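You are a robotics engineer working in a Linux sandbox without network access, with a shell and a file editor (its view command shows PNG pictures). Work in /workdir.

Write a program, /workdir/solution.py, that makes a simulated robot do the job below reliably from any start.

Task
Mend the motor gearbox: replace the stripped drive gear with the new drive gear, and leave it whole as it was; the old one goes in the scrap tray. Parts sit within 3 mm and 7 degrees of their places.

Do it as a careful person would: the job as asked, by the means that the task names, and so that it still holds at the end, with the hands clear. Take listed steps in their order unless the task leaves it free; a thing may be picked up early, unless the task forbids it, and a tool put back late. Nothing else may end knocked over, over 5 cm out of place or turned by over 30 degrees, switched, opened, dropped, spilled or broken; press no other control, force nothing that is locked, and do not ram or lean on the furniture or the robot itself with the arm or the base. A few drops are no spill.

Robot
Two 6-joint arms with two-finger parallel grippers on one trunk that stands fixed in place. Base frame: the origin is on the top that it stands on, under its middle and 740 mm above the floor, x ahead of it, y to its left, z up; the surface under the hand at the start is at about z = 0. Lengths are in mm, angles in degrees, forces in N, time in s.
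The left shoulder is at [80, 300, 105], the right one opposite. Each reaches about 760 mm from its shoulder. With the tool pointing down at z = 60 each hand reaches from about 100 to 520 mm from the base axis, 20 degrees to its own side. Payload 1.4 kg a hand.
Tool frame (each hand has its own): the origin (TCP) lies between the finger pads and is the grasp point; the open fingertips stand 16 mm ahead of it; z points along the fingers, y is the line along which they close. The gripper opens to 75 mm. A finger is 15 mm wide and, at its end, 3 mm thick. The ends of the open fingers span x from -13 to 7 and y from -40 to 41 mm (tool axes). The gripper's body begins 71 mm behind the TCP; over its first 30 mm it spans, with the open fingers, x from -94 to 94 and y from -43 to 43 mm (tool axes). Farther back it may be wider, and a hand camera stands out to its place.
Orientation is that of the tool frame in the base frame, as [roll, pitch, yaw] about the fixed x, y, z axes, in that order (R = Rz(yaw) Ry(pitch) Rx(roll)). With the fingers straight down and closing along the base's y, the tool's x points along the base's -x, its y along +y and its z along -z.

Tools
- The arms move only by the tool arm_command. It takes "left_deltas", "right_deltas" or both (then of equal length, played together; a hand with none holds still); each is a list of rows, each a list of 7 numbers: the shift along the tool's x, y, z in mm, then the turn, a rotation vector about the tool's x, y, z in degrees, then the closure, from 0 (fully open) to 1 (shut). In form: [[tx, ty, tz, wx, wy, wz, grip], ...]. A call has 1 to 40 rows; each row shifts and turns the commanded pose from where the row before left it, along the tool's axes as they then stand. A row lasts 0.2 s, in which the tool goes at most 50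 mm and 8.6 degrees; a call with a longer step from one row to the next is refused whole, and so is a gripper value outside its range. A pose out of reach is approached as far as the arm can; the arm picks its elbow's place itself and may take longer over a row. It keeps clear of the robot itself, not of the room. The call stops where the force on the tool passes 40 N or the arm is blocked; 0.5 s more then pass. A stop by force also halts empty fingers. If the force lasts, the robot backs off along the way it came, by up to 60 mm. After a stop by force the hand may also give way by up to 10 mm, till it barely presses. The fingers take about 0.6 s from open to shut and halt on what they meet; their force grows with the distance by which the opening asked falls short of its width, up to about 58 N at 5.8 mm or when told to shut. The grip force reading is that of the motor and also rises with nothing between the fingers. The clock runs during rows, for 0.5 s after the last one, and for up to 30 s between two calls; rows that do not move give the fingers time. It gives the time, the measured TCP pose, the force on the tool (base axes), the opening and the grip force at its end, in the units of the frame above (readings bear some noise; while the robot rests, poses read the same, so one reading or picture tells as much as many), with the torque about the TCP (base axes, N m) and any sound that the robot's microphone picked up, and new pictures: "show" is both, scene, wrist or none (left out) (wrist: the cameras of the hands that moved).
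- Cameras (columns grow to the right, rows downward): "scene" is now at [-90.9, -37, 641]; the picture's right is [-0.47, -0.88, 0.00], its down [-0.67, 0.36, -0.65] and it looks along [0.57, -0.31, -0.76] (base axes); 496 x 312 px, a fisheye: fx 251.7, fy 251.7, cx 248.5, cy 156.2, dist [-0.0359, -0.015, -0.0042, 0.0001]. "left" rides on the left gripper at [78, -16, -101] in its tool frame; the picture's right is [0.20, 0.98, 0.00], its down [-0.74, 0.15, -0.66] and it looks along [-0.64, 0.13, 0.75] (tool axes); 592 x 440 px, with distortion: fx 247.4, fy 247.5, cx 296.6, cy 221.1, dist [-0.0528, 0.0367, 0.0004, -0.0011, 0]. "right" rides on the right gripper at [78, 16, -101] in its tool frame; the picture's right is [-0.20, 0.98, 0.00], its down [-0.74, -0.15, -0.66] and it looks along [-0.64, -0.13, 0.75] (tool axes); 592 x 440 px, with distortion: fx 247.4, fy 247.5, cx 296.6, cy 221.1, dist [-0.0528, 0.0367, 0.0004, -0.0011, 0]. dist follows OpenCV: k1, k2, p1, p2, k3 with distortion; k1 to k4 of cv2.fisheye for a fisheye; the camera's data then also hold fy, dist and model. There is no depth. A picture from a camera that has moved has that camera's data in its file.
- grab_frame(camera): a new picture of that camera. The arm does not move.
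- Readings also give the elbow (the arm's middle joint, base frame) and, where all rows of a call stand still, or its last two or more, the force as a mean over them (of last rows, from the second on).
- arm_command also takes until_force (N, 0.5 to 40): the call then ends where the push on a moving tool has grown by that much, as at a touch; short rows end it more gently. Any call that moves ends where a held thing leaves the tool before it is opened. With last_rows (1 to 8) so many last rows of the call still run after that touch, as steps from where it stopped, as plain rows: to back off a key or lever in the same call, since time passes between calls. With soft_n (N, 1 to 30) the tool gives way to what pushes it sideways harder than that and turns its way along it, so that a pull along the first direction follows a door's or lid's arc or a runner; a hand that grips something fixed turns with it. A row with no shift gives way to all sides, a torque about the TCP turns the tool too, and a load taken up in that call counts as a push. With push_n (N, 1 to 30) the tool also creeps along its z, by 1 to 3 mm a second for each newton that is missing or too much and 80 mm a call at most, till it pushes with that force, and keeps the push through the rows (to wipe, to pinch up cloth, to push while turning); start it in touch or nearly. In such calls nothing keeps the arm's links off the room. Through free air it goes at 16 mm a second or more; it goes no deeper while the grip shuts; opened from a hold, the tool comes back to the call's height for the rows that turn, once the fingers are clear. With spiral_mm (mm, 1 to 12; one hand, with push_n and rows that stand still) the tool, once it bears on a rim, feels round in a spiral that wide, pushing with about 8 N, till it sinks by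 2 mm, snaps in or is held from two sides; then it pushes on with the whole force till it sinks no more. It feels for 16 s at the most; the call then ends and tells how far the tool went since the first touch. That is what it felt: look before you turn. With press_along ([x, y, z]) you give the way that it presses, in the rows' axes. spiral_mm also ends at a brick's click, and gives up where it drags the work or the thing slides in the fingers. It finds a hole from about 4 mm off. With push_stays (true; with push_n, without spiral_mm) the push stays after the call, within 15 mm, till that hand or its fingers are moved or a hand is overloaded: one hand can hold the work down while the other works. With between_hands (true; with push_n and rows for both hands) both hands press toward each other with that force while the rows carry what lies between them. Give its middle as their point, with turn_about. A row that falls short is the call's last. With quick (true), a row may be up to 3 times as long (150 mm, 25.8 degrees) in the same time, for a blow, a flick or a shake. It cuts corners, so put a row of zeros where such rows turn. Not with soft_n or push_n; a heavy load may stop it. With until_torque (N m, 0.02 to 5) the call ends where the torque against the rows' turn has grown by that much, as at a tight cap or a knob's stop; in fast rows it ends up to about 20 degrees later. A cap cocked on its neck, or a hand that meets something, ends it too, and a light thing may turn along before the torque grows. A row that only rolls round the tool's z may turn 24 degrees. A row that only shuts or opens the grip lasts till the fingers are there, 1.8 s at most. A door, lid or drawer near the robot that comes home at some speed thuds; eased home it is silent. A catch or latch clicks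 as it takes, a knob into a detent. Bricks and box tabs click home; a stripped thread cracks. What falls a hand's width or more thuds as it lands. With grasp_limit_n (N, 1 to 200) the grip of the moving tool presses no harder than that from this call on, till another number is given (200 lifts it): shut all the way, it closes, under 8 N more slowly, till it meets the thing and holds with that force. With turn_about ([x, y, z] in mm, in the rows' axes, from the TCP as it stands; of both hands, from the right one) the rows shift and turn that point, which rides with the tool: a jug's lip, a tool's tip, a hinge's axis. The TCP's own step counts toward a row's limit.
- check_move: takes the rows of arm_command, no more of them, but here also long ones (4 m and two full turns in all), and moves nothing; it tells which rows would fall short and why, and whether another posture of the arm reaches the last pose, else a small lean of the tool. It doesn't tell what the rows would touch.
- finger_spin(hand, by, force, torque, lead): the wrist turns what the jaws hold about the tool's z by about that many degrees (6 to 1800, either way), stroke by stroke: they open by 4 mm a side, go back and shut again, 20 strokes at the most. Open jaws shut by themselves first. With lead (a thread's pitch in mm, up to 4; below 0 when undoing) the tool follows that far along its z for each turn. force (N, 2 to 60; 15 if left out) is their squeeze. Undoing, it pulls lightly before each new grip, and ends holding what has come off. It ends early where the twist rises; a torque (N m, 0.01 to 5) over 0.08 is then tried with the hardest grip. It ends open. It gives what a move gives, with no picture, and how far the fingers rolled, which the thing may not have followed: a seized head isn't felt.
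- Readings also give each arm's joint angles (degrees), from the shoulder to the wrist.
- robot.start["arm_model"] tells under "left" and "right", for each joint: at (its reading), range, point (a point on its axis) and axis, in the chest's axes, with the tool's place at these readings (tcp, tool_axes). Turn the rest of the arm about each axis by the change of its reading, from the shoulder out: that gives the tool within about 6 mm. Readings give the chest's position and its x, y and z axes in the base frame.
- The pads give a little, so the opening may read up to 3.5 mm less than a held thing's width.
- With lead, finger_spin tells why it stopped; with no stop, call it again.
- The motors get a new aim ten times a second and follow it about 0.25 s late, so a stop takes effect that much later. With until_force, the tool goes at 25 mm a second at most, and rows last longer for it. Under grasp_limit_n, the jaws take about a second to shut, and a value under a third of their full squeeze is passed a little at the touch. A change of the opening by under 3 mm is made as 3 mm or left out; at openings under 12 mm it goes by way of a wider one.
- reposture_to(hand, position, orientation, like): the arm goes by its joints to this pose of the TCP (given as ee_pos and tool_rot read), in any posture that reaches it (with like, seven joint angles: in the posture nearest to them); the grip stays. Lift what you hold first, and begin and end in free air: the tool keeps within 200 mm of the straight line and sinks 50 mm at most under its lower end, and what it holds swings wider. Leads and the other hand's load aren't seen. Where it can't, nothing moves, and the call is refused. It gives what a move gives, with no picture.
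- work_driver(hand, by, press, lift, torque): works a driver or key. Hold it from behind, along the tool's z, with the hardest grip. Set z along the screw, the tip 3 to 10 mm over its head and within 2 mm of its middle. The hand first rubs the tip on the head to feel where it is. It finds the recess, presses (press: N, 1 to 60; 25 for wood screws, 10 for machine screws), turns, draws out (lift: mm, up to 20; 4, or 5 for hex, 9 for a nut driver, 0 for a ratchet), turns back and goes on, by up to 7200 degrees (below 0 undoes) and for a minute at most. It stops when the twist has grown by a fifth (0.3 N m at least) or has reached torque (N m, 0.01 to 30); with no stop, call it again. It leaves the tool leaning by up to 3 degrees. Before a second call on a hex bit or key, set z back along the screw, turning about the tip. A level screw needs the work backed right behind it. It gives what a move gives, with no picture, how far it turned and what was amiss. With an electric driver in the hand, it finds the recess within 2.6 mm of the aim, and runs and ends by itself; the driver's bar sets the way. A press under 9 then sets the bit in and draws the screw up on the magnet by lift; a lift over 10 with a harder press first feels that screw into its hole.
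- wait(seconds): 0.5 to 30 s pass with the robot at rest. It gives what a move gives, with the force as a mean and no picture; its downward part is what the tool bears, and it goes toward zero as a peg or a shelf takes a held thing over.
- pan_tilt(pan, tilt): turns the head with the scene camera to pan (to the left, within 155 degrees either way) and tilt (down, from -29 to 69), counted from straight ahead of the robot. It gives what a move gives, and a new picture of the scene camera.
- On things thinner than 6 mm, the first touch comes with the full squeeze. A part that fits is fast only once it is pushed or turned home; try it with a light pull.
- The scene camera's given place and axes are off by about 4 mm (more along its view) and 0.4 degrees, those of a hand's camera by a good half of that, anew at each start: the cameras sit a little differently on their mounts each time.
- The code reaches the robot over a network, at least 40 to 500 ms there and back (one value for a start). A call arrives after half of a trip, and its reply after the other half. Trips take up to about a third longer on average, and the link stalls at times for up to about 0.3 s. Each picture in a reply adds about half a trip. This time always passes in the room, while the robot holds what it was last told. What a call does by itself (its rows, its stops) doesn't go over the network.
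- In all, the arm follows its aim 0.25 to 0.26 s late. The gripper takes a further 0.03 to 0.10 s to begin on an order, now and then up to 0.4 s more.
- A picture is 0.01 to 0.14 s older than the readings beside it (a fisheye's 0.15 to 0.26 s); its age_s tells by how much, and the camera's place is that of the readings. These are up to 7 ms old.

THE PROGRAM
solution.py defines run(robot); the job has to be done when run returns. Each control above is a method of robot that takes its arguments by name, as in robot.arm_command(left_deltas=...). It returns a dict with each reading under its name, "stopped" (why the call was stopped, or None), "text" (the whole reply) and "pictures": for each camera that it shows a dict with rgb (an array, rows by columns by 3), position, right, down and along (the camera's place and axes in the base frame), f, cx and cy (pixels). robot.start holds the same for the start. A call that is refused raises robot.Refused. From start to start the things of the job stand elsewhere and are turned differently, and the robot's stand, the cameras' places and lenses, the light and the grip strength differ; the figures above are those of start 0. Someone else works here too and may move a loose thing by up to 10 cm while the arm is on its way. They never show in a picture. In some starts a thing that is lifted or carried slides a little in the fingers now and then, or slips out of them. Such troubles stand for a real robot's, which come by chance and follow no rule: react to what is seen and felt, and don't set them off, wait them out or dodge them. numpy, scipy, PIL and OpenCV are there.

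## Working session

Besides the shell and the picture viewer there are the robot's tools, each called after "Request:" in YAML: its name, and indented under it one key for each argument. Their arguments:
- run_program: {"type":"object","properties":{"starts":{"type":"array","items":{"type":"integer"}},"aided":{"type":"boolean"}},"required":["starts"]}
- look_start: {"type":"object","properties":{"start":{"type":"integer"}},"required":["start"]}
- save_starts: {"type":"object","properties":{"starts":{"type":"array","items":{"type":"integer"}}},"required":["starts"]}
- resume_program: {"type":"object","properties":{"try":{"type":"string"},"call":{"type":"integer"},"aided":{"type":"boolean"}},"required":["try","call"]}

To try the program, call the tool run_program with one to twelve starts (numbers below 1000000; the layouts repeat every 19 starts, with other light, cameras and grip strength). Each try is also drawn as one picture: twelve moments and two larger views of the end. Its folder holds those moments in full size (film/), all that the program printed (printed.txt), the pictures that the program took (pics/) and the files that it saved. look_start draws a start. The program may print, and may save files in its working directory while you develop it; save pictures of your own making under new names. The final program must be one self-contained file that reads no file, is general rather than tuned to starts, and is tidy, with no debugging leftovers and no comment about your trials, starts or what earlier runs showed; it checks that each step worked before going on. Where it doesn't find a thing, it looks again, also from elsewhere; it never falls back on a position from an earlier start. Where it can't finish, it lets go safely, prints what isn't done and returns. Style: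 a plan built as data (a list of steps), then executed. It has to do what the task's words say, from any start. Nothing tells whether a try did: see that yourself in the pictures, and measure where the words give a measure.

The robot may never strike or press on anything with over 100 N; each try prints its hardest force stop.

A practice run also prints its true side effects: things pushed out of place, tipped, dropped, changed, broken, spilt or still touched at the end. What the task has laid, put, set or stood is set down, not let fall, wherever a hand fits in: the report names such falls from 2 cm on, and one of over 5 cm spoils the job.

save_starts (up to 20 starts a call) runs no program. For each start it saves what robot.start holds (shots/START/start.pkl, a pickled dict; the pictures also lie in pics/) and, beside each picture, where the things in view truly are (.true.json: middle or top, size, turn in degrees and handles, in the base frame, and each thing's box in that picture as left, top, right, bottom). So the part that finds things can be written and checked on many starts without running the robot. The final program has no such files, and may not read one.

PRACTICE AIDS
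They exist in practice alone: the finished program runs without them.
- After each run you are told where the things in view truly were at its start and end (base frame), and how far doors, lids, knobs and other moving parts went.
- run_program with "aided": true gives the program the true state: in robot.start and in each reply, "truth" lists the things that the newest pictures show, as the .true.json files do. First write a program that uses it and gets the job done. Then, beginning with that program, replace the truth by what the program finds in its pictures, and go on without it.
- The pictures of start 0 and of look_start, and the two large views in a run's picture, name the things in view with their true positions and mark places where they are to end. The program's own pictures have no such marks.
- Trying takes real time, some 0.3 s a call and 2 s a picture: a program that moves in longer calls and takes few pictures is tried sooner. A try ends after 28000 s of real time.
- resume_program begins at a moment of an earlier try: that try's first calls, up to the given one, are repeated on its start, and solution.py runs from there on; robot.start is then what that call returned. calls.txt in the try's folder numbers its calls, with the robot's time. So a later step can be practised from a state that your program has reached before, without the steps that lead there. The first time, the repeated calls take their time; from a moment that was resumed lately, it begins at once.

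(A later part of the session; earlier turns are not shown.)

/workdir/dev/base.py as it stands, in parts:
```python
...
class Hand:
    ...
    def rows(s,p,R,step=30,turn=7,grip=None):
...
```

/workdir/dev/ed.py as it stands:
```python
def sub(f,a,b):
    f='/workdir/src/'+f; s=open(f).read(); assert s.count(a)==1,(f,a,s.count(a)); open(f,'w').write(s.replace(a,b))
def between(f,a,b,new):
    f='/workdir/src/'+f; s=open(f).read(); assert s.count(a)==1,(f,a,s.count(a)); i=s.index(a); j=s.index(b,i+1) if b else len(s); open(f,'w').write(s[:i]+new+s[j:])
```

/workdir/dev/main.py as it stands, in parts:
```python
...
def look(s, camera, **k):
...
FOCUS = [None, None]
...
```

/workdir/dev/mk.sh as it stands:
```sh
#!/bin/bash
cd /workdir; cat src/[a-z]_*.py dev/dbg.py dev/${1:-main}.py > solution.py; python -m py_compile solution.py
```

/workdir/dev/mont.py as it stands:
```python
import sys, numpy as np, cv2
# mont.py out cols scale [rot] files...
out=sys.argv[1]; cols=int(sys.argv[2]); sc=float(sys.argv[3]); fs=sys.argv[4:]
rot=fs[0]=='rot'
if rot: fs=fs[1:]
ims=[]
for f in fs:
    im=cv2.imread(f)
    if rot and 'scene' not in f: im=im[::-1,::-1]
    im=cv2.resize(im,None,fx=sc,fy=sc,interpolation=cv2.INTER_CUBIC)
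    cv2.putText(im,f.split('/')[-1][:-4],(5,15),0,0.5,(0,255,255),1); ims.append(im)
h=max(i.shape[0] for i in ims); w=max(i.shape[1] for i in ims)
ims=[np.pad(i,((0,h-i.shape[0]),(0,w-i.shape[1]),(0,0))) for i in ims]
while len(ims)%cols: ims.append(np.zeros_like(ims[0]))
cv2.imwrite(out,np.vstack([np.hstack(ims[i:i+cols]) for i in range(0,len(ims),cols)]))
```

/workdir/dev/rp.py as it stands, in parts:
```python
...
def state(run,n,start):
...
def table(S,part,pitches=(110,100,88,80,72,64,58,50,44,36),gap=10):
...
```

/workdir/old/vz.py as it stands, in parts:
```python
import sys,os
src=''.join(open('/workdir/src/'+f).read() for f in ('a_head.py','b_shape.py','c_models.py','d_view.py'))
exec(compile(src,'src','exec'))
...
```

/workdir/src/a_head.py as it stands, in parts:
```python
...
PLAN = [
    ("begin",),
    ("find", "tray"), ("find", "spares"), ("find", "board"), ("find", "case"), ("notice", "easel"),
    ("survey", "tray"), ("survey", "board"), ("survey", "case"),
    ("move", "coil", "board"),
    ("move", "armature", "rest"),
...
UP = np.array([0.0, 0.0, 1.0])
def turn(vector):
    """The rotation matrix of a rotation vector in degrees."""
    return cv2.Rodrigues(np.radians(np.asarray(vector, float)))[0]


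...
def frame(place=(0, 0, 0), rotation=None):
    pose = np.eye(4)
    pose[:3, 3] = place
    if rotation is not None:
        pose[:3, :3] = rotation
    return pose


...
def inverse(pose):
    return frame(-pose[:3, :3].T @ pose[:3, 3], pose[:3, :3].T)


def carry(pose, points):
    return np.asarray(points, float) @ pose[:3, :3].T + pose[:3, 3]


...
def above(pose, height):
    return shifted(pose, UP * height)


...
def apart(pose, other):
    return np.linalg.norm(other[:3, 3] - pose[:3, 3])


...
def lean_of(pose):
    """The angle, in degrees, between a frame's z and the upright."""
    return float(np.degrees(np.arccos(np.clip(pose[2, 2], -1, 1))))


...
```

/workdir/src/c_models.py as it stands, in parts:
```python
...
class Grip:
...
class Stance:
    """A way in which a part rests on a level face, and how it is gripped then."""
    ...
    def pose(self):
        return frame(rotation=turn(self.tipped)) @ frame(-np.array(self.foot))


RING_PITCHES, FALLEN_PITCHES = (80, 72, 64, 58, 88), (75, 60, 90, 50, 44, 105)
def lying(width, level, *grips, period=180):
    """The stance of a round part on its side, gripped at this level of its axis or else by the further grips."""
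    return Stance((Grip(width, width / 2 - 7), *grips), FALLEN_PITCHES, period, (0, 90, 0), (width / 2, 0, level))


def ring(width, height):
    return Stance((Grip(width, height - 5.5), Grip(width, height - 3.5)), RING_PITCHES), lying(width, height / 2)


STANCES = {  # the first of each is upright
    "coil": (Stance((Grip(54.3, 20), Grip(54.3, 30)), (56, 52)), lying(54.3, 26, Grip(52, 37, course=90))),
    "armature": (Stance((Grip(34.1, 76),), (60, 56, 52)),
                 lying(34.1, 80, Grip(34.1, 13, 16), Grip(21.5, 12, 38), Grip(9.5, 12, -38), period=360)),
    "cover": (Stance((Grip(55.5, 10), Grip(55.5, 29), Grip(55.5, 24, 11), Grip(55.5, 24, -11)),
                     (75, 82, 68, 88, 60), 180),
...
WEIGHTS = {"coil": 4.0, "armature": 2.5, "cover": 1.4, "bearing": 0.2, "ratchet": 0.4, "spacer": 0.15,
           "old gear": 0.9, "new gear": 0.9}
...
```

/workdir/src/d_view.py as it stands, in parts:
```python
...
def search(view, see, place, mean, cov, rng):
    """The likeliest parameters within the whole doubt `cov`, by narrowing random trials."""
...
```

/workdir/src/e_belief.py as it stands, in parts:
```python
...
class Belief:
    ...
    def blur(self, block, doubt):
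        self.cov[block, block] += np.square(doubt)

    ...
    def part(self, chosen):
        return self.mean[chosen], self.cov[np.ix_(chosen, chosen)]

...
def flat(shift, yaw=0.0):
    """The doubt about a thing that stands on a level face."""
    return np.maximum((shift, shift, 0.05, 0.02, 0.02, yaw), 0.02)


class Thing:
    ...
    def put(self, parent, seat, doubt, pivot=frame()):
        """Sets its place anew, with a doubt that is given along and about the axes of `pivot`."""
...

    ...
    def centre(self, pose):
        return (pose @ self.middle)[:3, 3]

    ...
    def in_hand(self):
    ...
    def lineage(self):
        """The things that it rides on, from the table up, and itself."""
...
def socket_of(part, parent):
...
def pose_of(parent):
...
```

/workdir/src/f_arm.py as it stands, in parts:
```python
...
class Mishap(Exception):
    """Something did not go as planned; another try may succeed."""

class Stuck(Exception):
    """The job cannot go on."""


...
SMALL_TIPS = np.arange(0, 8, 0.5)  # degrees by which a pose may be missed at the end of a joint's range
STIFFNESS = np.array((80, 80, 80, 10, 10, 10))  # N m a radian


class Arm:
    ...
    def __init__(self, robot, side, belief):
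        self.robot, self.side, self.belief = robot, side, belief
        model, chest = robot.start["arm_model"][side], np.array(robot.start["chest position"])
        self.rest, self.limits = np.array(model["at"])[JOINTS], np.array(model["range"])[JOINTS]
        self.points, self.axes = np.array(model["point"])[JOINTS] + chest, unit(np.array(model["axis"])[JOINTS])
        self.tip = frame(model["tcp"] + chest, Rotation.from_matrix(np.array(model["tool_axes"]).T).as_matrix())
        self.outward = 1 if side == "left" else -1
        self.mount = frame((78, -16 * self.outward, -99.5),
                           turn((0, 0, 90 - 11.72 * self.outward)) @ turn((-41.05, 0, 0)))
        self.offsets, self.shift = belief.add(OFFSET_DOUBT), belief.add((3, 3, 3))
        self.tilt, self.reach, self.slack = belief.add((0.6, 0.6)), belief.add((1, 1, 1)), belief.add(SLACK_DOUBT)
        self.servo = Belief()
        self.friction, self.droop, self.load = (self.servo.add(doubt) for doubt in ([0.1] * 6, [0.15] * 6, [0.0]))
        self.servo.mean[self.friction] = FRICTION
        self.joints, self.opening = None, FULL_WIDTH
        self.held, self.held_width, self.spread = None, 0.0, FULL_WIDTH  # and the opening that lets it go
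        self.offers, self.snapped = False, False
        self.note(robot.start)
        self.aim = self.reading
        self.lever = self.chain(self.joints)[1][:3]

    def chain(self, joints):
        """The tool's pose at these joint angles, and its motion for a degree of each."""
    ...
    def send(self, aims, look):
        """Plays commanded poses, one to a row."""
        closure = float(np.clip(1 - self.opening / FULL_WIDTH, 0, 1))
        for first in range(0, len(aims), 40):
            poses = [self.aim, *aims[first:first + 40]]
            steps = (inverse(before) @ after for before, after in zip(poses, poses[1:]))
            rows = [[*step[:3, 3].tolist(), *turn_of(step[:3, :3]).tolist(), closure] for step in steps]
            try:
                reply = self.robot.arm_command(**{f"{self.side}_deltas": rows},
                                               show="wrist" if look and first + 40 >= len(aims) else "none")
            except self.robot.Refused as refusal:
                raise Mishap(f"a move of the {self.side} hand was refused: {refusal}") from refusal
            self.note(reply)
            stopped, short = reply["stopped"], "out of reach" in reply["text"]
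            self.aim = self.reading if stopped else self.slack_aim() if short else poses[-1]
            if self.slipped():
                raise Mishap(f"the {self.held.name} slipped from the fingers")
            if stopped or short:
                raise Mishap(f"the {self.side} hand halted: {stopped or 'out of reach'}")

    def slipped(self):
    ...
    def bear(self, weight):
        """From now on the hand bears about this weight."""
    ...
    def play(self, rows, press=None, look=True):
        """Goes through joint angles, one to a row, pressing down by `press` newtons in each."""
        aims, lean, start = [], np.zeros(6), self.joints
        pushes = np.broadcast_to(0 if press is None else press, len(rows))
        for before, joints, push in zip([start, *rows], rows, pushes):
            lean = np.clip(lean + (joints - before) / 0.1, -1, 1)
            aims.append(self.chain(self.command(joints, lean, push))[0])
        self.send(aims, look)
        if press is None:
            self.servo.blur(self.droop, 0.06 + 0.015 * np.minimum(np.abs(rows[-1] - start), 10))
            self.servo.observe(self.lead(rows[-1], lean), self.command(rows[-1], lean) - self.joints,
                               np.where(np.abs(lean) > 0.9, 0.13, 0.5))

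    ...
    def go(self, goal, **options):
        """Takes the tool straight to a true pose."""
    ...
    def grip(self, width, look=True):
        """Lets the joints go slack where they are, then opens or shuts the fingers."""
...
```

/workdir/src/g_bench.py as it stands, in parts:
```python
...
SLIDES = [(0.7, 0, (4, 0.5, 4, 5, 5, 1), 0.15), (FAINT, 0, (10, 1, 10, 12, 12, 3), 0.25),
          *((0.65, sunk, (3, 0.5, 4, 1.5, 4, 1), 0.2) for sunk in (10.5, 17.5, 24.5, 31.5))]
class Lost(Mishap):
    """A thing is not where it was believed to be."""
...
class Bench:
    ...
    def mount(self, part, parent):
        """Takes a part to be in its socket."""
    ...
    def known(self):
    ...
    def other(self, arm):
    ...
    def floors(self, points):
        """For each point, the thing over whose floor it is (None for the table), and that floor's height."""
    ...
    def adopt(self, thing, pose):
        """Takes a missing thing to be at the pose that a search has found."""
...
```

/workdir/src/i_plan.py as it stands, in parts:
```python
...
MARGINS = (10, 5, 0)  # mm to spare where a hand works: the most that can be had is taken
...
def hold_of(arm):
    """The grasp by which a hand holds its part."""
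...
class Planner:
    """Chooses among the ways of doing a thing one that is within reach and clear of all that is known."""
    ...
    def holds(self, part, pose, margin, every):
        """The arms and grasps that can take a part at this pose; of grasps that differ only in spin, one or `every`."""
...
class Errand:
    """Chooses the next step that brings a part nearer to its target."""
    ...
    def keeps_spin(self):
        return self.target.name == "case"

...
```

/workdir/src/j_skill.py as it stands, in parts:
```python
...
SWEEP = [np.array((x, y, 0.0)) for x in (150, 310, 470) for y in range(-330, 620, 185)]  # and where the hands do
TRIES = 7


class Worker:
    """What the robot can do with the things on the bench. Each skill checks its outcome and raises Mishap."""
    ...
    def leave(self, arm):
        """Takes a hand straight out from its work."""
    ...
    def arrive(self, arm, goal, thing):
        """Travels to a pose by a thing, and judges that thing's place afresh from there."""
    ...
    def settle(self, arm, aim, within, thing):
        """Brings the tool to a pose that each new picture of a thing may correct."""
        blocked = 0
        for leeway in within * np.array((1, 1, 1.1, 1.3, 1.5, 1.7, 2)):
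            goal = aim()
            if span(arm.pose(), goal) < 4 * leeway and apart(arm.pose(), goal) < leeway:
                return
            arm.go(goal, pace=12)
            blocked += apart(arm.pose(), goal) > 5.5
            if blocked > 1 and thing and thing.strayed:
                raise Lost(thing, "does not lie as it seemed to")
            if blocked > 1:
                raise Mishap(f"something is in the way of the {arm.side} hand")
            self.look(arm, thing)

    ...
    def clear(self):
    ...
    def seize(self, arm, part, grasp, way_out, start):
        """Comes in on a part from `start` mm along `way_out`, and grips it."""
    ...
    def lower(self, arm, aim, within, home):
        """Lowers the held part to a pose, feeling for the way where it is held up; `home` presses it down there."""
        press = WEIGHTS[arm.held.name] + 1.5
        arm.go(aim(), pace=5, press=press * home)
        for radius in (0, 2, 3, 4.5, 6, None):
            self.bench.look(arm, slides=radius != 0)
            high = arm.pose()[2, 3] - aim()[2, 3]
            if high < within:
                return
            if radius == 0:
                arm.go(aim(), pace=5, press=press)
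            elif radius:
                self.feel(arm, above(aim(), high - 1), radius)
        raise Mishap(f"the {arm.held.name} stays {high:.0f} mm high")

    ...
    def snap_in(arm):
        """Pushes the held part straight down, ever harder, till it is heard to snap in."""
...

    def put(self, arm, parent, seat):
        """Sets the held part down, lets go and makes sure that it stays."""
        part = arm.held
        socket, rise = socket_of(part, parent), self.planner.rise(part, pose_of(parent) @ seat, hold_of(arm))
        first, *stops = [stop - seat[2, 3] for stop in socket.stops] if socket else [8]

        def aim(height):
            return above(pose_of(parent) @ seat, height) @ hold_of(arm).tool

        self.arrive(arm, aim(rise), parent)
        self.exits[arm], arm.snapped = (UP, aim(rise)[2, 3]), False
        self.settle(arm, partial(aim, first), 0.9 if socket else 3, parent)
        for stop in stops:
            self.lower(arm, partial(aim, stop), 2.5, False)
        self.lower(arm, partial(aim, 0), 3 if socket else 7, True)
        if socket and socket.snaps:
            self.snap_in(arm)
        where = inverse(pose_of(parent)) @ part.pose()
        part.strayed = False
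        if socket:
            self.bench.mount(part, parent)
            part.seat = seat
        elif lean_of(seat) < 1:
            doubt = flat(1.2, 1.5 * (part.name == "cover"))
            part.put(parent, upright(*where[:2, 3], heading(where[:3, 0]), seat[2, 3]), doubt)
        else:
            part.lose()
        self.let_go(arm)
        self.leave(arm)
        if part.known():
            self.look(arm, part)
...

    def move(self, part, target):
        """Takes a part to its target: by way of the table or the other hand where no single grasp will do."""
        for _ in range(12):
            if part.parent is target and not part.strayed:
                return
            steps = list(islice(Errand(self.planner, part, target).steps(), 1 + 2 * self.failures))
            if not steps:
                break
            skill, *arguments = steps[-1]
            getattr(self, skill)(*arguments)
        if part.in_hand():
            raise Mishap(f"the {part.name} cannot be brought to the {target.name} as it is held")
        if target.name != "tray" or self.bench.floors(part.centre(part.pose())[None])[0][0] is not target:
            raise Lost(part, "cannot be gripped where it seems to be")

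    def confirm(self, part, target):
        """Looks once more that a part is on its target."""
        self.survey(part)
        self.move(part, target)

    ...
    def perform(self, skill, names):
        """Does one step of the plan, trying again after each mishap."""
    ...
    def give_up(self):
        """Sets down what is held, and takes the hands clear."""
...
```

```bash
cd /workdir/dev && export OMP_NUM_THREADS=1
(timeout 2400 python rs2.py 0 false > /tmp/f0.txt 2>&1 &) ; (timeout 2400 python rs2.py 1 false > /tmp/f1.txt 2>&1 &)
cd ..; a=$(grep -n '#127 ' runs/023_start71/notes.txt | head -1 | cut -d: -f1); b=$(grep -n '#147 ' runs/023_start71/notes.txt | head -1 | cut -d: -f1); sed -n "${a},${b}p" runs/023_start71/notes.txt | cut -c1-220; R=runs/023_start71; python dev/mont.py /tmp/m.png 2 0.6 $R/v127.jpg $R/v128.jpg $R/v129.jpg $R/v137.jpg
```

```text
  #127 arm_command 14 {'show': 'wrist'} t 482.6 left [372.0, 184.0, 129.3] F [-2.3, -0.2, -0.8] w 14.6 0.1  
LOOK 127 left 0.6s case 0.63 cover 0.59 coil 0.88 armature 0.92 bearing 0.80 ratchet 0.69 new gear 0.47 board 0.99 rest 0.86 moved [ 0.3 -0.2  0.1 -0.1 -0.1  0.1]  
>> add #127
<< add [([398.0, 200.0, 9.0], 89, np.float64(8.3), np.int64(3)), ([415.0, -99.0, 9.0], 89, np.float64(2.5), np.int64(0)), ([335.0, -78.0, 18.0], 43, np.float64(1.5), np.int64(0)), ([297.0, 460.0, 19.0], 38, np.float64(-0
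LOOK 127 left 0.5s case 0.63 cover 0.59 coil 0.88 armature 0.93 bearing 0.80 ratchet 0.69 spacer 0.97 new gear 0.49 board 0.99 rest 0.86 moved [ 0.1  0.   0.  -0.  -0.  -0. ]  ERR spacer[-0.4  0.7 -0.2] t90/90.0
<< find (array([398., 200.,  10.]), 'lean 90', 'yaw 130', None) 27s
>> move spacer case #127
>> take left spacer #127
>> seize left spacer 31.978648720327616 #127
>> park right #127
  #128 arm_command 21 {'show': 'wrist'} t 500.0 left [395.2, 202.6, 51.4] F [-0.4, -0.6, 0.8] w 29.7 0.0  
LOOK 128 left 0.8s case 0.79 bearing 1.00 spacer 0.78 board 1.00 spares 0.95 tray 0.99 moved [-0.3  0.1  0.3  0.2  0.   0. ]  ERR spacer[-0.2  0.6 -0.2] t90/90.0
>> settle left 3 spacer #128
<< settle [-1.1  1.1  0.5  0.4  0.2  0.1] 0s
>> settle left 1.3 spacer #128
  #129 arm_command 6 {'show': 'wrist'} t 502.9 left [395.5, 200.7, 26.7] F [-1.9, 1.8, 9.2] w 29.7 0.4  
LOOK 129 left 0.8s case 0.71 bearing 0.63 spacer 0.79 board 1.00 spares 0.90 moved [0.3 0.9 0.1 0.1 0.1 0.1]  ERR spacer[-0.2  0.6 -0.2] t90/90.0
  #130 arm_command 3 {'show': 'wrist'} t 505.2 left [395.4, 200.5, 26.2] F [-3.9, 3.3, 11.9] w 29.7 0.7  
!! settle left 1.3 spacer the spacer does not lie as it seemed to
!! seize left spacer 31.978648720327616 the spacer does not lie as it seemed to
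!! take left spacer the spacer does not lie as it seemed to
!! move spacer case the spacer does not lie as it seemed to
>> regain #130
  #131 arm_command 5 {'show': 'wrist'} t 507.0 left [398.0, 200.0, 42.4] F [0.1, 0.1, -1.4] w 29.7 0.0  
  #132 arm_command 3 {'show': 'wrist'} t 508.4 left [399.0, 199.6, 46.2] F [-1.0, 0.5, -1.5] w 29.7 0.1  
  #133 arm_command 2 {'show': 'wrist'} t 509.7 left [398.8, 199.9, 48.9] F [0.0, -0.1, -1.1] w 29.7 0.0  
>> find spacer #133
LOOK 133 left 0.7s case 0.72 board 0.98 spares 0.96 tray 0.91 moved [-0.3  0.8 -0.6  0.1  0.1  0.1]  
>> add #133
<< add [([397.0, 201.0, 11.0], 53, np.float64(4.8), np.int64(1)), ([391.0, 256.0, 10.0], 97, np.float64(1.5), np.int64(0)), ([375.0, 261.0, 18.0], 92, np.float64(-1.7), np.int64(0))] 4s
>> park right #133
  #134 arm_command 15 {'show': 'wrist'} t 518.4 left [370.2, 206.7, 128.4] F [-0.4, 0.4, -1.2] w 14.6 0.1  
LOOK 134 left 1.2s case 0.76 armature 0.90 bearing 0.85 ratchet 0.71 new gear 0.54 board 0.99 rest 0.95 spares 0.96 moved [ 0.5  0.3  0.4 -0.1 -0.1  0.1]  
>> add #134
<< add [([398.0, 200.0, 9.0], 88, np.float64(6.7), np.int64(2)), ([415.0, -101.0, 10.0], 89, np.float64(2.4), np.int64(0)), ([383.0, 260.0, 17.0], 97, np.float64(0.6), np.int64(1)), ([339.0, 273.0, 19.0], 89, np.float64(
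>> park right #134
  #135 arm_command 14 {'show': 'wrist'} t 531.2 left [372.2, 184.6, 128.5] F [-1.1, 0.2, 0.2] w 14.6 0.2  
LOOK 135 left 0.7s case 0.67 cover 0.60 coil 0.84 armature 0.91 bearing 0.82 ratchet 0.66 new gear 0.48 board 0.99 rest 0.87 moved [-0.  -1.  -0.1 -0.1 -0.  -0.2]  
>> add #135
<< add [([398.0, 200.0, 10.0], 89, np.float64(10.0), np.int64(3)), ([414.0, -101.0, 10.0], 88, np.float64(2.3), np.int64(0)), ([295.0, 458.0, 19.0], 39, np.float64(1.0), np.int64(0)), ([341.0, 272.0, 18.0], 101, np.float
LOOK 135 left 0.5s case 0.68 cover 0.60 coil 0.84 armature 0.91 bearing 0.82 ratchet 0.67 spacer 0.95 new gear 0.48 board 0.99 rest 0.87 moved [-0.  0. -0.  0. -0. -0.]  ERR spacer[-0.6  0.9 -0.2] t90/90.0
<< find (array([397., 200.,  10.]), 'lean 90', 'yaw 133', None) 24s
>> move spacer case #135
>> take left spacer #135
>> seize left spacer 31.978648811613063 #135
>> park right #135
  #136 arm_command 21 {'show': 'wrist'} t 548.4 left [394.7, 202.4, 50.9] F [0.5, 0.2, 0.6] w 29.7 0.1  
LOOK 136 left 0.9s case 0.82 bearing 1.00 spacer 0.75 board 0.98 spares 0.95 tray 0.95 moved [-0.9 -0.6  0.   0.1  0.1 -0.1]  ERR spacer[-0.2  0.7 -0.1] t90/90.0
>> settle left 3 spacer #136
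<< settle [-1.9  0.2 -0.2  0.4  0.3  0.2] 0s
>> settle left 1.3 spacer #136
  #137 arm_command 6 {'show': 'wrist'} t 551.3 left [396.9, 200.5, 27.2] F [-2.4, 2.5, 9.1] w 29.7 0.0  
LOOK 137 left 1.0s case 0.69 bearing 0.70 spacer 0.77 board 0.96 spares 0.91 moved [0.4 1.3 0.2 0.  0.  0.2]  ERR spacer[-0.2  0.7 -0.2] t90/90.0
  #138 arm_command 3 {'show': 'wrist'} t 553.8 left [396.9, 200.5, 26.9] F [-3.3, 4.6, 12.8] w 29.7 0.5  
!! settle left 1.3 spacer the spacer does not lie as it seemed to
!! seize left spacer 31.978648811613063 the spacer does not lie as it seemed to
!! take left spacer the spacer does not lie as it seemed to
!! move spacer case the spacer does not lie as it seemed to
>> regain #138
  #139 arm_command 5 {'show': 'wrist'} t 555.7 left [397.1, 200.2, 41.8] F [0.6, 0.4, -0.6] w 29.7 0.1  
  #140 arm_command 3 {'show': 'wrist'} t 557.1 left [397.3, 200.3, 46.9] F [0.1, 0.2, 0.0] w 29.7 0.1  
  #141 arm_command 2 {'show': 'wrist'} t 558.3 left [396.8, 200.4, 47.6] F [0.3, -0.4, -0.3] w 29.7 0.0  
>> find spacer #141
LOOK 141 left 0.8s case 0.77 bearing 1.00 board 0.99 spares 0.96 tray 0.96 moved [-0.5  0.5 -0.4  0.1  0.2  0.1]  
>> add #141
<< add [([396.0, 201.0, 11.0], 52, np.float64(5.1), np.int64(1)), ([373.0, 261.0, 19.0], 94, np.float64(-1.7), np.int64(0))] 5s
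>> park right #141
  #142 arm_command 14 {'show': 'wrist'} t 567.6 left [371.4, 207.7, 128.2] F [-0.2, 0.7, -0.5] w 14.6 0.0  
LOOK 142 left 1.0s case 0.74 armature 0.93 bearing 0.87 ratchet 0.79 new gear 0.57 board 0.99 rest 0.94 spares 0.98 moved [ 0.5  0.1  0.1 -0.2 -0.1  0.1]  
>> add #142
<< add [([398.0, 200.0, 9.0], 87, np.float64(7.0), np.int64(2)), ([413.0, -101.0, 11.0], 90, np.float64(1.1), np.int64(0)), ([364.0, -37.0, 15.0], 36, np.float64(1.0), np.int64(0)), ([406.0, -71.0, 19.0], 56, np.float64(
>> park right #142
  #143 arm_command 14 {'show': 'wrist'} t 580.6 left [371.2, 185.1, 128.4] F [-1.6, 0.0, -1.4] w 14.6 0.0  
LOOK 143 left 0.6s case 0.70 cover 0.63 coil 0.86 armature 0.91 bearing 0.81 ratchet 0.70 new gear 0.53 board 0.99 rest 0.83 moved [ 0.  -0.6  0.1 -0.1 -0.1 -0. ]  
>> add #143
<< add [([398.0, 200.0, 10.0], 89, np.float64(10.3), np.int64(3)), ([296.0, 459.0, 19.0], 39, np.float64(0.2), np.int64(0)), ([572.0, 50.0, 10.0], 43, np.float64(-0.3), np.int64(0)), ([406.0, -71.0, 19.0], 57, np.float64
LOOK 143 left 0.5s case 0.70 cover 0.63 coil 0.86 armature 0.91 bearing 0.81 ratchet 0.70 spacer 0.95 new gear 0.53 board 0.99 rest 0.85 moved [-0.  0.  0.  0. -0. -0.]  ERR spacer[-0.4  0.9 -0.2] t90/90.0
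<< find (array([398., 200.,  10.]), 'lean 90', 'yaw 129', None) 24s
>> move spacer case #143
>> take left spacer #143
>> seize left spacer 31.97864885710246 #143
>> park right #143
  #144 arm_command 21 {'show': 'wrist'} t 597.1 left [393.1, 200.3, 51.2] F [-0.5, -0.3, 0.9] w 29.7 0.0  
LOOK 144 left 0.9s case 0.82 bearing 1.00 spacer 0.76 board 0.99 spares 0.95 tray 0.96 moved [-0.6 -0.2  0.1  0.1  0.1  0. ]  ERR spacer[-0.2  0.7 -0.2] t90/90.0
>> settle left 3 spacer #144
  #145 arm_command 2 {'show': 'wrist'} t 599.2 left [398.1, 199.7, 51.2] F [-1.0, -0.6, -0.8] w 29.7 0.1  
LOOK 145 left 0.5s case 0.80 spacer 0.77 board 0.99 spares 0.96 tray 0.97 moved [-0.3 -0.5 -0.1  0.1  0.  -0.1]  ERR spacer[-0.2  0.7 -0.2] t90/90.0
<< settle [ 1.5 -2.6  0.1 -0.  -0.3 -0.5] 1s
>> settle left 1.3 spacer #145
  #146 arm_command 6 {'show': 'wrist'} t 601.8 left [396.2, 201.4, 26.7] F [-2.9, 2.0, 9.8] w 29.7 0.4  
LOOK 146 left 0.9s case 0.71 bearing 0.66 spacer 0.81 board 0.96 spares 0.90 moved [ 0.1  0.6  0.3 -0.   0.   0.1]  ERR spacer[-0.2  0.7 -0.2] t90/90.0
  #147 arm_command 3 {'show': 'wrist'} t 604.2 left [395.9, 200.5, 26.5] F [-3.0, 2.6, 12.5] w 29.7 0.6  
```

View /tmp/m.png

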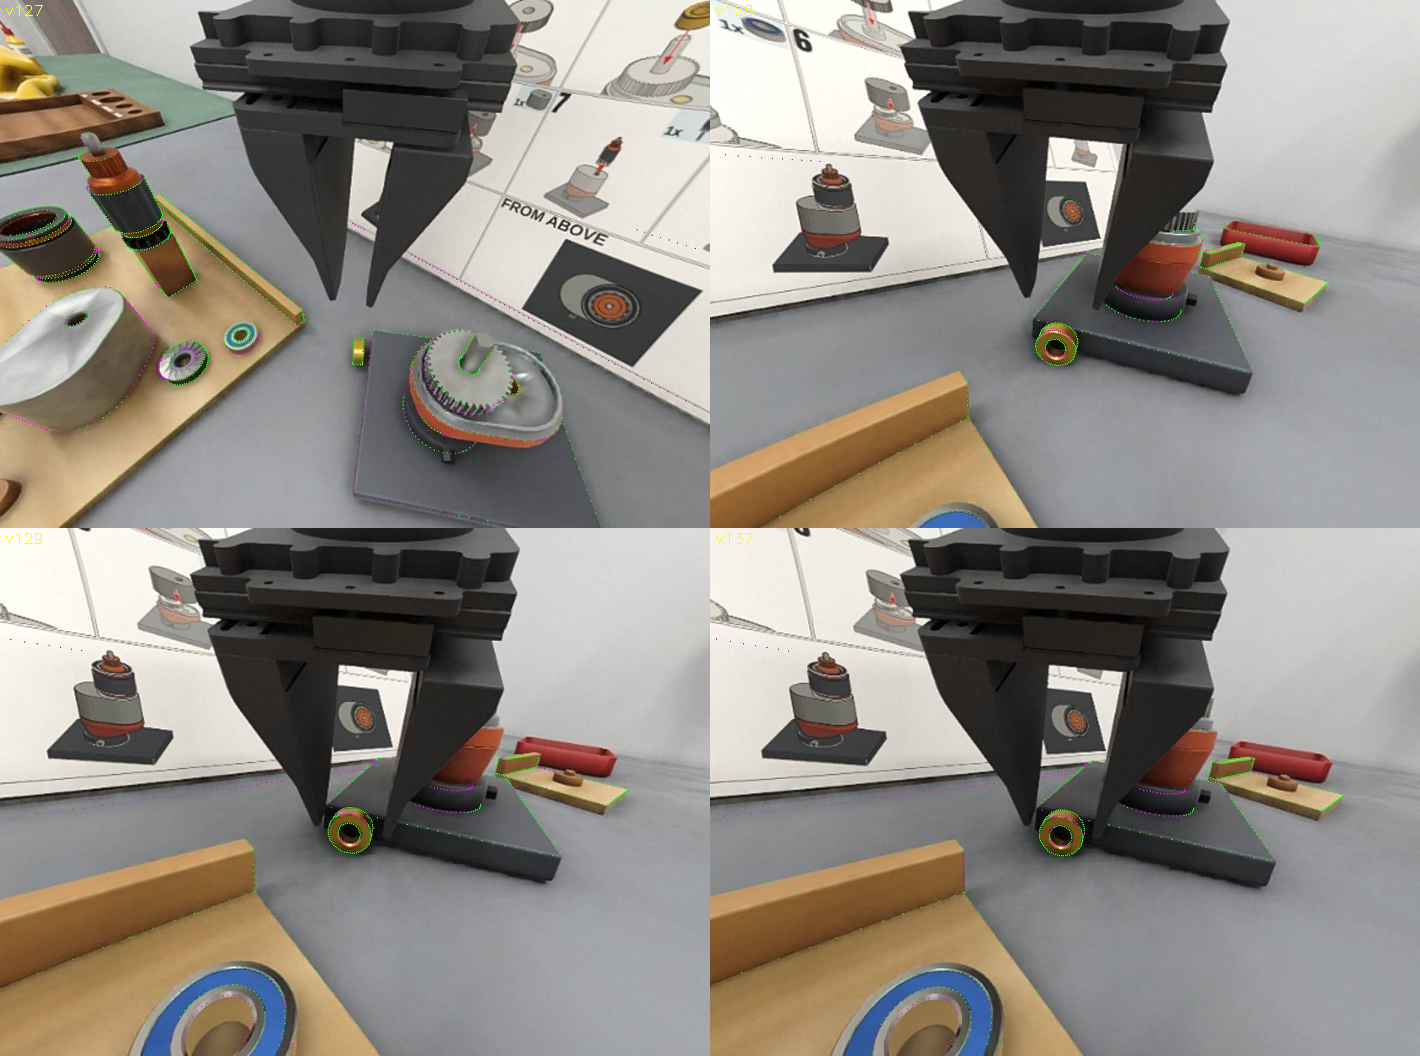

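```bash
cd /workdir && R=runs/023_start72; python dev/mont.py /tmp/m.png 2 0.6 $R/v195.jpg $R/v196.jpg; cd dev; cat > /tmp/t.py <<'E'
from rp import *
S,d=state('023_start72',197,72)
S,d=state('023_start72',196,72); part=S.T['ratchet']
print(part.centre(part.pose()).round(),round(lean_of(part.pose())),'on board',carry(inverse(S.T['board'].pose()),part.centre(part.pose())).round())
for k in ('coil','cover','armature','bearing','case'): print(k,S.T[k].pose()[:3,3].round())
table(S,part)
E
OMP_NUM_THREADS=1 PYTHONPATH=.:$PYTHONPATH python /tmp/t.py
```

```text
Traceback (most recent call last):
  File "/tmp/t.py", line 4, in <module>
    print(part.centre(part.pose()).round(),round(lean_of(part.pose())),'on board',carry(inverse(S.T['board'].pose()),part.centre(part.pose())).round())
                      ~~~~~~~~~^^
  File "src", line 674, in pose
ValueError: matmul: Input operand 0 does not have enough dimensions (has 0, gufunc core with signature (n?,k),(k,m?)->(n?,m?) requires 1)
```

```bash
cd /workdir/dev; cat > /tmp/t.py <<'E'
from rp import *
S,d=state('023_start72',196,72); part=S.T['ratchet']
print(list(d['things']))
if not part.known(): S.B.adopt(part,frame((319,248,16.5),turn((180,0,0))))
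print(part.centre(part.pose()).round(),round(lean_of(part.pose())),'on board',carry(inverse(S.T['board'].pose()),part.centre(part.pose())).round())
for k in ('coil','cover','armature','bearing','case'): print(k,S.T[k].pose()[:3,3].round())
table(S,part)
E
sed -i 's/S,d=state(.023_start72.,196,72)/S,d=state("023_start72",196,72)/' /tmp/t.py; OMP_NUM_THREADS=1 PYTHONPATH=.:$PYTHONPATH python /tmp/t.py
```

```text
['case', 'cover', 'coil', 'armature', 'bearing', 'spacer', 'old gear', 'new gear', 'board', 'rest', 'spares', 'tray', 'easel', 'leaflet']
[319. 248.  13.] 180 on board [22. 25. 13.]
coil [345. 350.   9.]
cover [301. 187.   9.]
armature [357. 259.  11.]
bearing [270. 289.   9.]
case [250.  36.   0.]
left reach 264 courses [-110, -100, -90, -80, -70, -60, -50, -40, -30, -20, -10, 0, 10, 20, 30, 40, 50, 60, 70, 80, 90, 100, 110]
 110  -23  -22  -23  -23  -27  -24  -18  -23  -28  -32  -34  -31  -29  -34  -34  -32  -28  -34  -34  -30  -25  -21  -18 
 100  -14  -14  -14  -20  -24  -22  -27  -33  -33  -31  -28  -26  -27  -33  -35  -30  -25  -27  -31  -31  -34  -30  -23 
  88  -12  -17  -22  -26  -29  -31  -29  -27  -31  -32  -29  -29  -35  -39  -39  -37  -32  -29  -29  -32  -29  -27  -31 
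  80  -26  -30  -30  -31  -31  -26  -27  -32  -30  -26  -26  -26  -26  -26  -26  -26  -26  -26  -26  -28  -33  -30  -25 
  72  -32  -32  -33  -29  -24  -29  -29  -25  -29  -32  -27  -23  -20  -25  -26  -22  -20  -24  -31  -31  -26  -27  -30 
  64    .  -32  -27  -29  -29  -25  -26  -31  -31  -25  -23  -23  -21  -23  -23  -22  -20  -23  -25  -28  -32  -28    . 
  58    .  -28  -32  -30  -24  -27  -29  -27  -22  -22  -21  -15  -14  -14  -13  -13  -13  -19  -21  -22  -25  -29    . 
  50    .    .  -28  -27  -29  -26  -21  -20  -18  -15  -13  -16  -16  -16  -16  -16  -16  -16  -15  -17  -18    .    . 
  44    .    .    .  -29  -24  -19  -18  -14  -11   -6   -7  -14  -19  -19  -19  -19  -19  -19  -12   -9    .    .    . 
  36    .    .    .  -20_ -18_ -11_ -28_ -15_  -7_  -4_  -6_ -11_ -19_ -23_ -23_ -23_ -23_ -23_ -16_ -22_   .    .    . 
```

View /tmp/m.png

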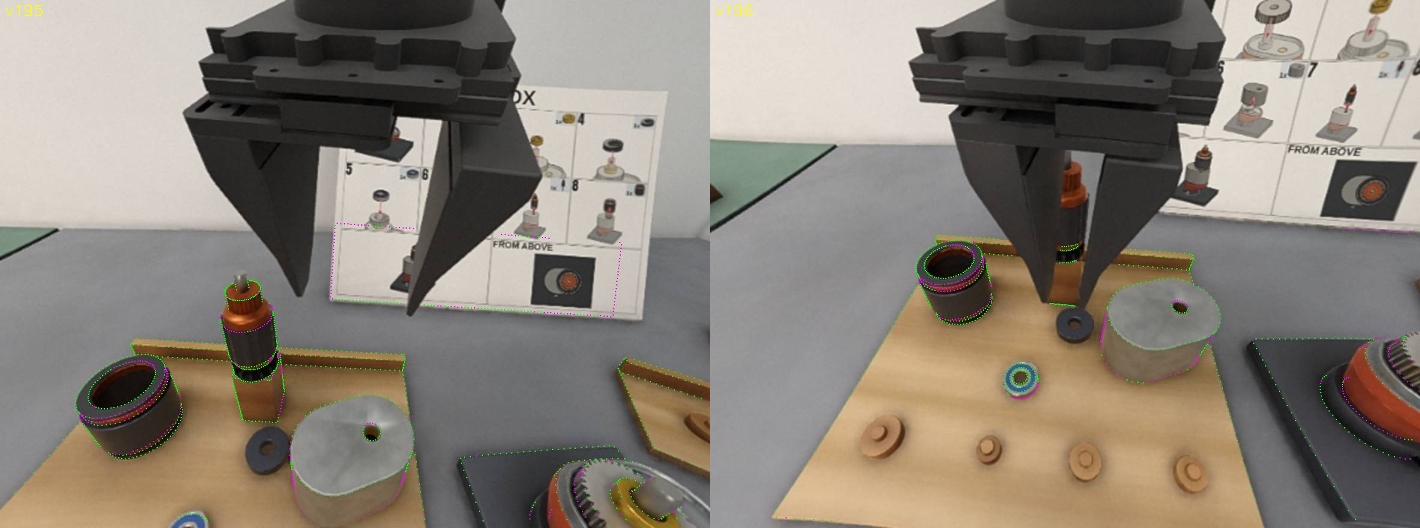

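```bash
cd /workdir/dev; cat > /tmp/t.py <<'E'
from rp import *
for run,start,n,name,pose in (('023',72,196,'ratchet',frame((319,248,16.5),turn((180,0,0)))),('021',48,80,'spacer',frame((388,463,9))),('021',51,139,'spacer',frame((336,262,9))),('021',55,154,'bearing',frame((324,508,9))),('021',57,85,'spacer',frame((344,432,25)))):
  for gone in ((),('cover',),('coil',),('cover','coil'),('armature',),('armature','cover','coil')):
    S,d=state('%s_start%d'%(run,start),n,start); part=S.T[name]; part.put(None,None,flat(1)); S.B.adopt(part,pose)
    if not gone: print(start,name,'on board',carry(inverse(S.T['board'].pose()),part.centre(part.pose())).round(),{k:round(apart(S.T[k].pose(),pose)) for k in ('cover','coil','armature')})
    for k in gone: S.T[k].put(None,frame((2000,0,0)),flat(1))
    print('   ',gone,[len(list(S.P.holds(part,part.pose(),m,False))) for m in MARGINS],flush=True)
E
OMP_NUM_THREADS=1 PYTHONPATH=.:$PYTHONPATH python /tmp/t.py; cat /tmp/f0.txt /tmp/f1.txt | grep -c ' ok '; cat /tmp/f0.txt /tmp/f1.txt | grep -v ' ok '
```

```text
72 ratchet on board [22. 25. 13.] {'cover': 64, 'coil': 106, 'armature': 40}
    () [0, 0, 0]
    ('cover',) [0, 0, 4]
    ('coil',) [0, 0, 0]
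    ('cover', 'coil') [0, 0, 4]
    ('armature',) [0, 0, 0]
    ('armature', 'cover', 'coil') [2, 3, 8]
48 spacer on board [-43.  85.  13.] {'cover': 146, 'coil': 101, 'armature': 56}
    () [0, 0, 8]
    ('cover',) [0, 0, 8]
    ('coil',) [0, 0, 8]
    ('cover', 'coil') [0, 0, 8]
    ('armature',) [0, 0, 16]
    ('armature', 'cover', 'coil') [0, 0, 16]
51 spacer on board [95. 80. 13.] {'cover': 68, 'coil': 197, 'armature': 89}
    () [0, 0, 18]
    ('cover',) [0, 3, 18]
    ('coil',) [0, 0, 18]
    ('cover', 'coil') [0, 3, 18]
    ('armature',) [0, 0, 18]
    ('armature', 'cover', 'coil') [0, 3, 18]
55 bearing on board [-70.  75.  13.] {'cover': 159, 'coil': 94, 'armature': 79}
    () [5, 5, 16]
    ('cover',) [5, 5, 16]
    ('coil',) [5, 5, 16]
    ('cover', 'coil') [5, 5, 16]
    ('armature',) [5, 5, 16]
    ('armature', 'cover', 'coil') [5, 5, 16]
57 spacer on board [-13. 106.  29.] {'cover': 124, 'coil': 127, 'armature': 51}
    () [0, 0, 6]
    ('cover',) [0, 0, 6]
    ('coil',) [0, 0, 6]
    ('cover', 'coil') [0, 0, 6]
    ('armature',) [5, 5, 16]
    ('armature', 'cover', 'coil') [5, 5, 16]
38
```

```bash
cd /workdir && cat > /tmp/fz.py <<'E'
import re,glob,numpy as np
F=[]
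for f in sorted(glob.glob('runs/016*/notes.txt')+glob.glob('runs/02[13]*/notes.txt')):
    ctx=''
    for l in open(f):
        if l.startswith('>>'): ctx=l.split()[1]
        m=re.search(r'#(\d+) arm_command (\d+) .* F \[([^\]]*)\]',l)
        if m and ctx in('park','settle'):
            v=np.array(m.group(3).split(','),float); F.append((np.linalg.norm(v),v[2],ctx,f,m.group(1)))
for c in('park','settle'):
    a=np.array([x[:2] for x in F if x[2]==c]); print(c,len(a),np.percentile(a[:,0],[50,90,99,99.9,100]).round(1),np.percentile(a[:,1],[0,50,99,99.9,100]).round(1))
print([(round(x[1]),x[3][5:16],x[4]) for x in F if x[1]>5 and 'start79' not in x[3]])
E
python /tmp/fz.py;  cat /tmp/f0.txt /tmp/f1.txt | grep -c ' ok '; cat /tmp/f0.txt /tmp/f1.txt | grep -v ' ok '
```

```text
park 2507 [ 1.2  2.4  4.2  6.1 13.3] [-6.2  0.   1.6  2.3 11.2]
settle 3827 [ 1.2  3.5 12.3 26.3 38.1] [-6.4 -0.2 11.7 23.9 34.6]
[(6, '021_start51', '178'), (8, '021_start51', '179'), (11, '021_start51', '180'), (10, '021_start51', '181'), (11, '021_start51', '182'), (12, '021_start51', '183'), (6, '021_start51', '184'), (12, '021_start52', '178'), (17, '021_start52', '179'), (17, '021_start52', '184'), (22, '021_start52', '185'), (14, '021_start52', '190'), (21, '021_start52', '191'), (16, '021_start52', '197'), (22, '021_start52', '198'), (17, '021_start52', '204'), (22, '021_start52', '205'), (14, '021_start52', '211'), (19, '021_start52', '212'), (9, '023_start71', '129'), (12, '023_start71', '130'), (9, '023_start71', '137'), (13, '023_start71', '138'), (10, '023_start71', '146'), (12, '023_start71', '147'), (8, '023_start71', '154'), (11, '023_start71', '155'), (10, '023_start71', '162'), (13, '023_start71', '163'), (9, '023_start71', '170'), (13, '023_start71', '171'), (8, '023_start72', '217'),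 (8, '023_start72', '218'), (11, '023_start72', '219'), (11, '023_start72', '220'), (13, '023_start72', '221'), (13, '023_start72', '222'), (13, '023_start72', '223'), (8, '023_start72', '224'), (6, '023_start74', '55')]
47
```

```bash
cd /workdir/dev && cat > /tmp/e4.py <<'E'
from ed import *
sub('f_arm.py','''class Stuck(Exception):''','''class Blocked(Mishap):
    """A hand, or what it holds, is held up on its way."""


class Stuck(Exception):''')
sub('f_arm.py','''            if stopped or short:
                raise Mishap(f"the {self.side} hand halted: {stopped or 'out of reach'}")
''','''            if stopped:
                raise Blocked(f"the {self.side} hand halted: {stopped}")
            if short:
                raise Mishap(f"the {self.side} hand fell short")
''')
sub('f_arm.py','''        if press is None:
            self.servo.blur(''','''        self.held_up = self.force[2] > CONTACT and apart(self.reading, self.chain(rows[-1])[0]) > ASTRAY
        if press is None and not self.held_up:
            self.servo.blur(''')
sub('f_arm.py','''        self.offers, self.snapped = False, False
''','''        self.offers, self.snapped, self.held_up = False, False, False
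''')
sub('f_arm.py','''STIFFNESS = np.array((80, 80, 80, 10, 10, 10))  # N m a radian
''','''STIFFNESS = np.array((80, 80, 80, 10, 10, 10))  # N m a radian
ASTRAY, CONTACT = 5.5, 6.0  # mm by which a hand misses its goal, and N that push it up, when something is under it
''')
sub('j_skill.py','''            blocked += apart(arm.pose(), goal) > 5.5
            if blocked > 1 and thing and thing.strayed:
                raise Lost(thing, "does not lie as it seemed to")
            if blocked > 1:
                raise Mishap(f"something is in the way of the {arm.side} hand")
''','''            blocked += arm.held_up + int(apart(arm.pose(), goal) > ASTRAY)
            if blocked > 1 and not arm.held and thing.strayed:
                raise Lost(thing, "does not lie as it seemed to")
            if blocked > 1:
                raise Blocked(f"something is in the way of the {arm.side} hand")
''')
sub('j_skill.py','''raise Mishap(f"the {arm.held.name} stays''','''raise Blocked(f"the {arm.held.name} stays''')
between('j_skill.py','''    def put(self, arm, parent, seat):''','''        where = inverse(pose_of(parent))''','''    def bring_down(self, arm, parent, seat):
        """Brings the held part to its seat; tells whether it came to rest there, or higher up on a free face."""
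        part = arm.held
        socket, rise = socket_of(part, parent), self.planner.rise(part, pose_of(parent) @ seat, hold_of(arm))
        first, *stops = [stop - seat[2, 3] for stop in socket.stops] if socket else [8]

        def aim(height):
            return above(pose_of(parent) @ seat, height) @ hold_of(arm).tool

        self.arrive(arm, aim(rise), parent)
        self.exits[arm], arm.snapped = (UP, aim(rise)[2, 3]), False
        try:
            self.settle(arm, partial(aim, first), 0.9 if socket else 3, parent)
            for stop in stops:
                self.lower(arm, partial(aim, stop), 2.5, False)
            self.lower(arm, partial(aim, 0), 3 if socket else 7, True)
        except Blocked:
            if socket or not self.failures:
                raise
            return False
        if socket and socket.snaps:
            self.snap_in(arm)
        return True

    def put(self, arm, parent, seat):
        """Sets the held part down, lets go and makes sure that it stays."""
        part, seated = arm.held, self.bring_down(arm, parent, seat)
''')
sub('j_skill.py','''        if socket:
            self.bench.mount(part, parent)
            part.seat = seat
        elif lean_of(seat) < 1:''','''        if socket_of(part, parent):
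            self.bench.mount(part, parent)
            part.seat = seat
        elif seated and lean_of(seat) < 1:''')
between('j_skill.py','''    def move(self, part, target):''','''    def confirm(self''','''    def make_room(self, part):
        """Moves the nearest neighbour of a part from the board to the table; tells whether there was one."""
        board = self.bench.things["board"]
        gaps = {other: apart(other.pose(), part.pose()) for other in self.bench.known()
                if other.name in STANCES and other.parent is board and other is not part}
        if min(gaps.values(), default=np.inf) > NEIGHBOURLY:
            return False
        self.move(min(gaps, key=gaps.get), None)
        return True

    def move(self, part, target):
        """Takes a part to its target: by way of the table or the other hand where no single grasp will do."""
        for _ in range(12):
            if part.parent is target and not part.strayed:
                return
            steps = list(islice(Errand(self.planner, part, target).steps(), 1 + 2 * self.failures))
            if steps:
                skill, *arguments = steps[-1]
                getattr(self, skill)(*arguments)
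            elif part.in_hand():
                raise Mishap(f"the {part.name} cannot be brought to its place as it is held")
            elif target is self.bench.things["tray"] is self.bench.floors(part.centre(part.pose())[None])[0][0]:
                return
            elif self.failures < 2 or not self.make_room(part):
                raise Lost(part, "cannot be gripped where it seems to be")
        raise Mishap(f"the {part.name} does not get to its place")

''')
sub('j_skill.py','''TRIES = 7
''','''NEIGHBOURLY = 130  # mm within which one part may keep the hands from another
TRIES = 7
''')
sub('i_plan.py','''        return self.target.name == "case"''','''        return self.target is self.bench.things["case"]''')
sub('c_models.py','''    return Stance((Grip(width, height - 5.5), Grip(width, height - 3.5)), RING_PITCHES), lying(width, height / 2)
''','''    return (Stance((Grip(width, height - 5.5), Grip(width, height - 3.5)), RING_PITCHES),
            lying(width, height / 2, *(Grip(width, width / 2 - 4, along) for along in (4, -4))))
''')
E
PYTHONPATH=.:$PYTHONPATH python /tmp/e4.py; cd ..; diff -r old/src_good1 src | grep -c '^[<>]'; cat /tmp/f0.txt /tmp/f1.txt | grep -c ' ok '; cat /tmp/f0.txt /tmp/f1.txt | grep -v ' ok '
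```

```text
117
52
```

```bash
cd /workdir/dev && cat > chaos2_tail.py <<'E'
# ---- practice only: grips tall parts higher than believed, and makes a ring seem hemmed in, to try the recovery
DUE = {}
def take(s, arm, part, grasp):
    say('>> take', arm.side, part.name, '#%d' % SPY.n); FOCUS[:] = part, part.lineage()[0]
    s.seize(arm, part, grasp, UP, s.planner.rise(part, part.pose(), grasp))
    by = DUE.pop(part.name, 0)
    if by:
        print('#%d SLIDE' % SPY.n, part.name, round(by)); arm.held = None; arm.bear(0); arm.grip(arm.spread, look=False); goal = above(arm.pose(), by)
        for _ in range(2): arm.go(goal, pace=8, look=False)
        arm.grip(0, look=False); arm.held, arm.held_width = part, arm.width; arm.bear(WEIGHTS[part.name])
    s.leave(arm); s.look(arm)
Worker.take = take
_holds = Planner.holds
def holds(s, part, *a):
    return iter(()) if DUE.get('hem') == part.name and DUE['left'] else _holds(s, part, *a)
Planner.holds = holds
_room = Worker.make_room
def make_room(s, part):
    r = _room(s, part); DUE['left'] = DUE['left'] - 1 if r else 0; print('#%d make_room' % SPY.n, r); return r
Worker.make_room = make_room
def run(robot):
    global SPY, CH
    SPY = Spy(robot); CH = np.random.default_rng(int(abs(robot.start['pictures']['scene']['position'][0]) * 1000)); w = Worker(SPY)
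    blind, hem, all_slides = CH.random() < 0.35, CH.random() < 0.4, SLIDES[:]; print('blind', blind, 'hem', hem)
    for number, (skill, *names) in enumerate(PLAN):
        DUE.clear(); n0 = SPY.n; SLIDES[:] = all_slides
        if skill == 'move' and names[0] in ('coil', 'armature', 'cover') and CH.random() < 0.6:
            DUE[names[0]] = CH.uniform(7, {'coil': 25, 'armature': 21, 'cover': 31}[names[0]])
            if blind and names[0] == 'cover': SLIDES[:] = []
        if hem and names == ['spacer', 'case']: DUE.update(hem='spacer', left=3)
        due = bool(DUE)
        try:
            w.perform(skill, names)
            if due: print('   OK', *names, SPY.n - n0, 'calls')
        except Stuck as reason:
            print('   FAILED', *names, reason); w.give_up(); break
    print('calls', SPY.n, 'time', SPY.last.get('time_s'), 'cpu %.0f' % time.process_time())
E
cat main.py chaos2_tail.py > chaos2.py; sleep 420; cat /tmp/f0.txt /tmp/f1.txt | grep -c ' ok '; cat /tmp/f0.txt /tmp/f1.txt | grep -v ' ok '; tail -n 12 /tmp/f0.txt
```

```text
165
021_start56 26 coil up 0 was 0.65 now 0.62 [-0.1 -0.   0.  -0.   0.1 -0. ] ok 4s
021_start56 52 cover up 0 was 0.43 now 0.40 [-0.  -0.   0.2  0.1 -0.1 -0. ] ok 5s
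021_start56 53 cover up 0 was 0.41 now 0.38 [-0.1 -0.1  0.1  0.  -0.1  0. ] ok 6s
021_start56 54 cover up 0 was 0.35 now 0.35 [-0.   0.   0.2  0.  -0.1 -0. ] ok 6s
021_start56 274 cover up 0 was 0.55 now 0.57 [ 0.   0.   0.3  0.1 -0.   0. ] ok 10s
021_start56 285 cover up 0 was 0.65 now 0.62 [-0.   0.1  0.2 -0.   0.   0. ] ok 10s
021_start56 286 cover up 0 was 0.65 now 0.63 [-0.   0.3  0.3  0.1  0.  -0. ] ok 9s
023_start70 49 cover up 0 was 0.58 now 0.55 [-0.  -0.2 -0.  -0.1 -0.1 -0. ] ok 10s
023_start70 52 cover up 0 was 0.36 now 0.33 [ 0.2  0.1  0.   0.  -0.1  0. ] ok 5s
023_start70 53 cover up 0 was 0.34 now 0.34 [ 0.3  0.1 -0.1 -0.  -0.1  0. ] ok 5s
023_start70 194 cover up 0 was 0.56 now 0.58 [ 0.2  0.1  0.  -0.1 -0.1  0. ] ok 11s
023_start70 195 cover up 0 was 0.54 now 0.57 [ 0.1 -0.1  0.1 -0.2 -0.1  0. ] ok 10s
```

```bash
cd /workdir && dev/mk.sh chaos2
```

```text
(no output)
```

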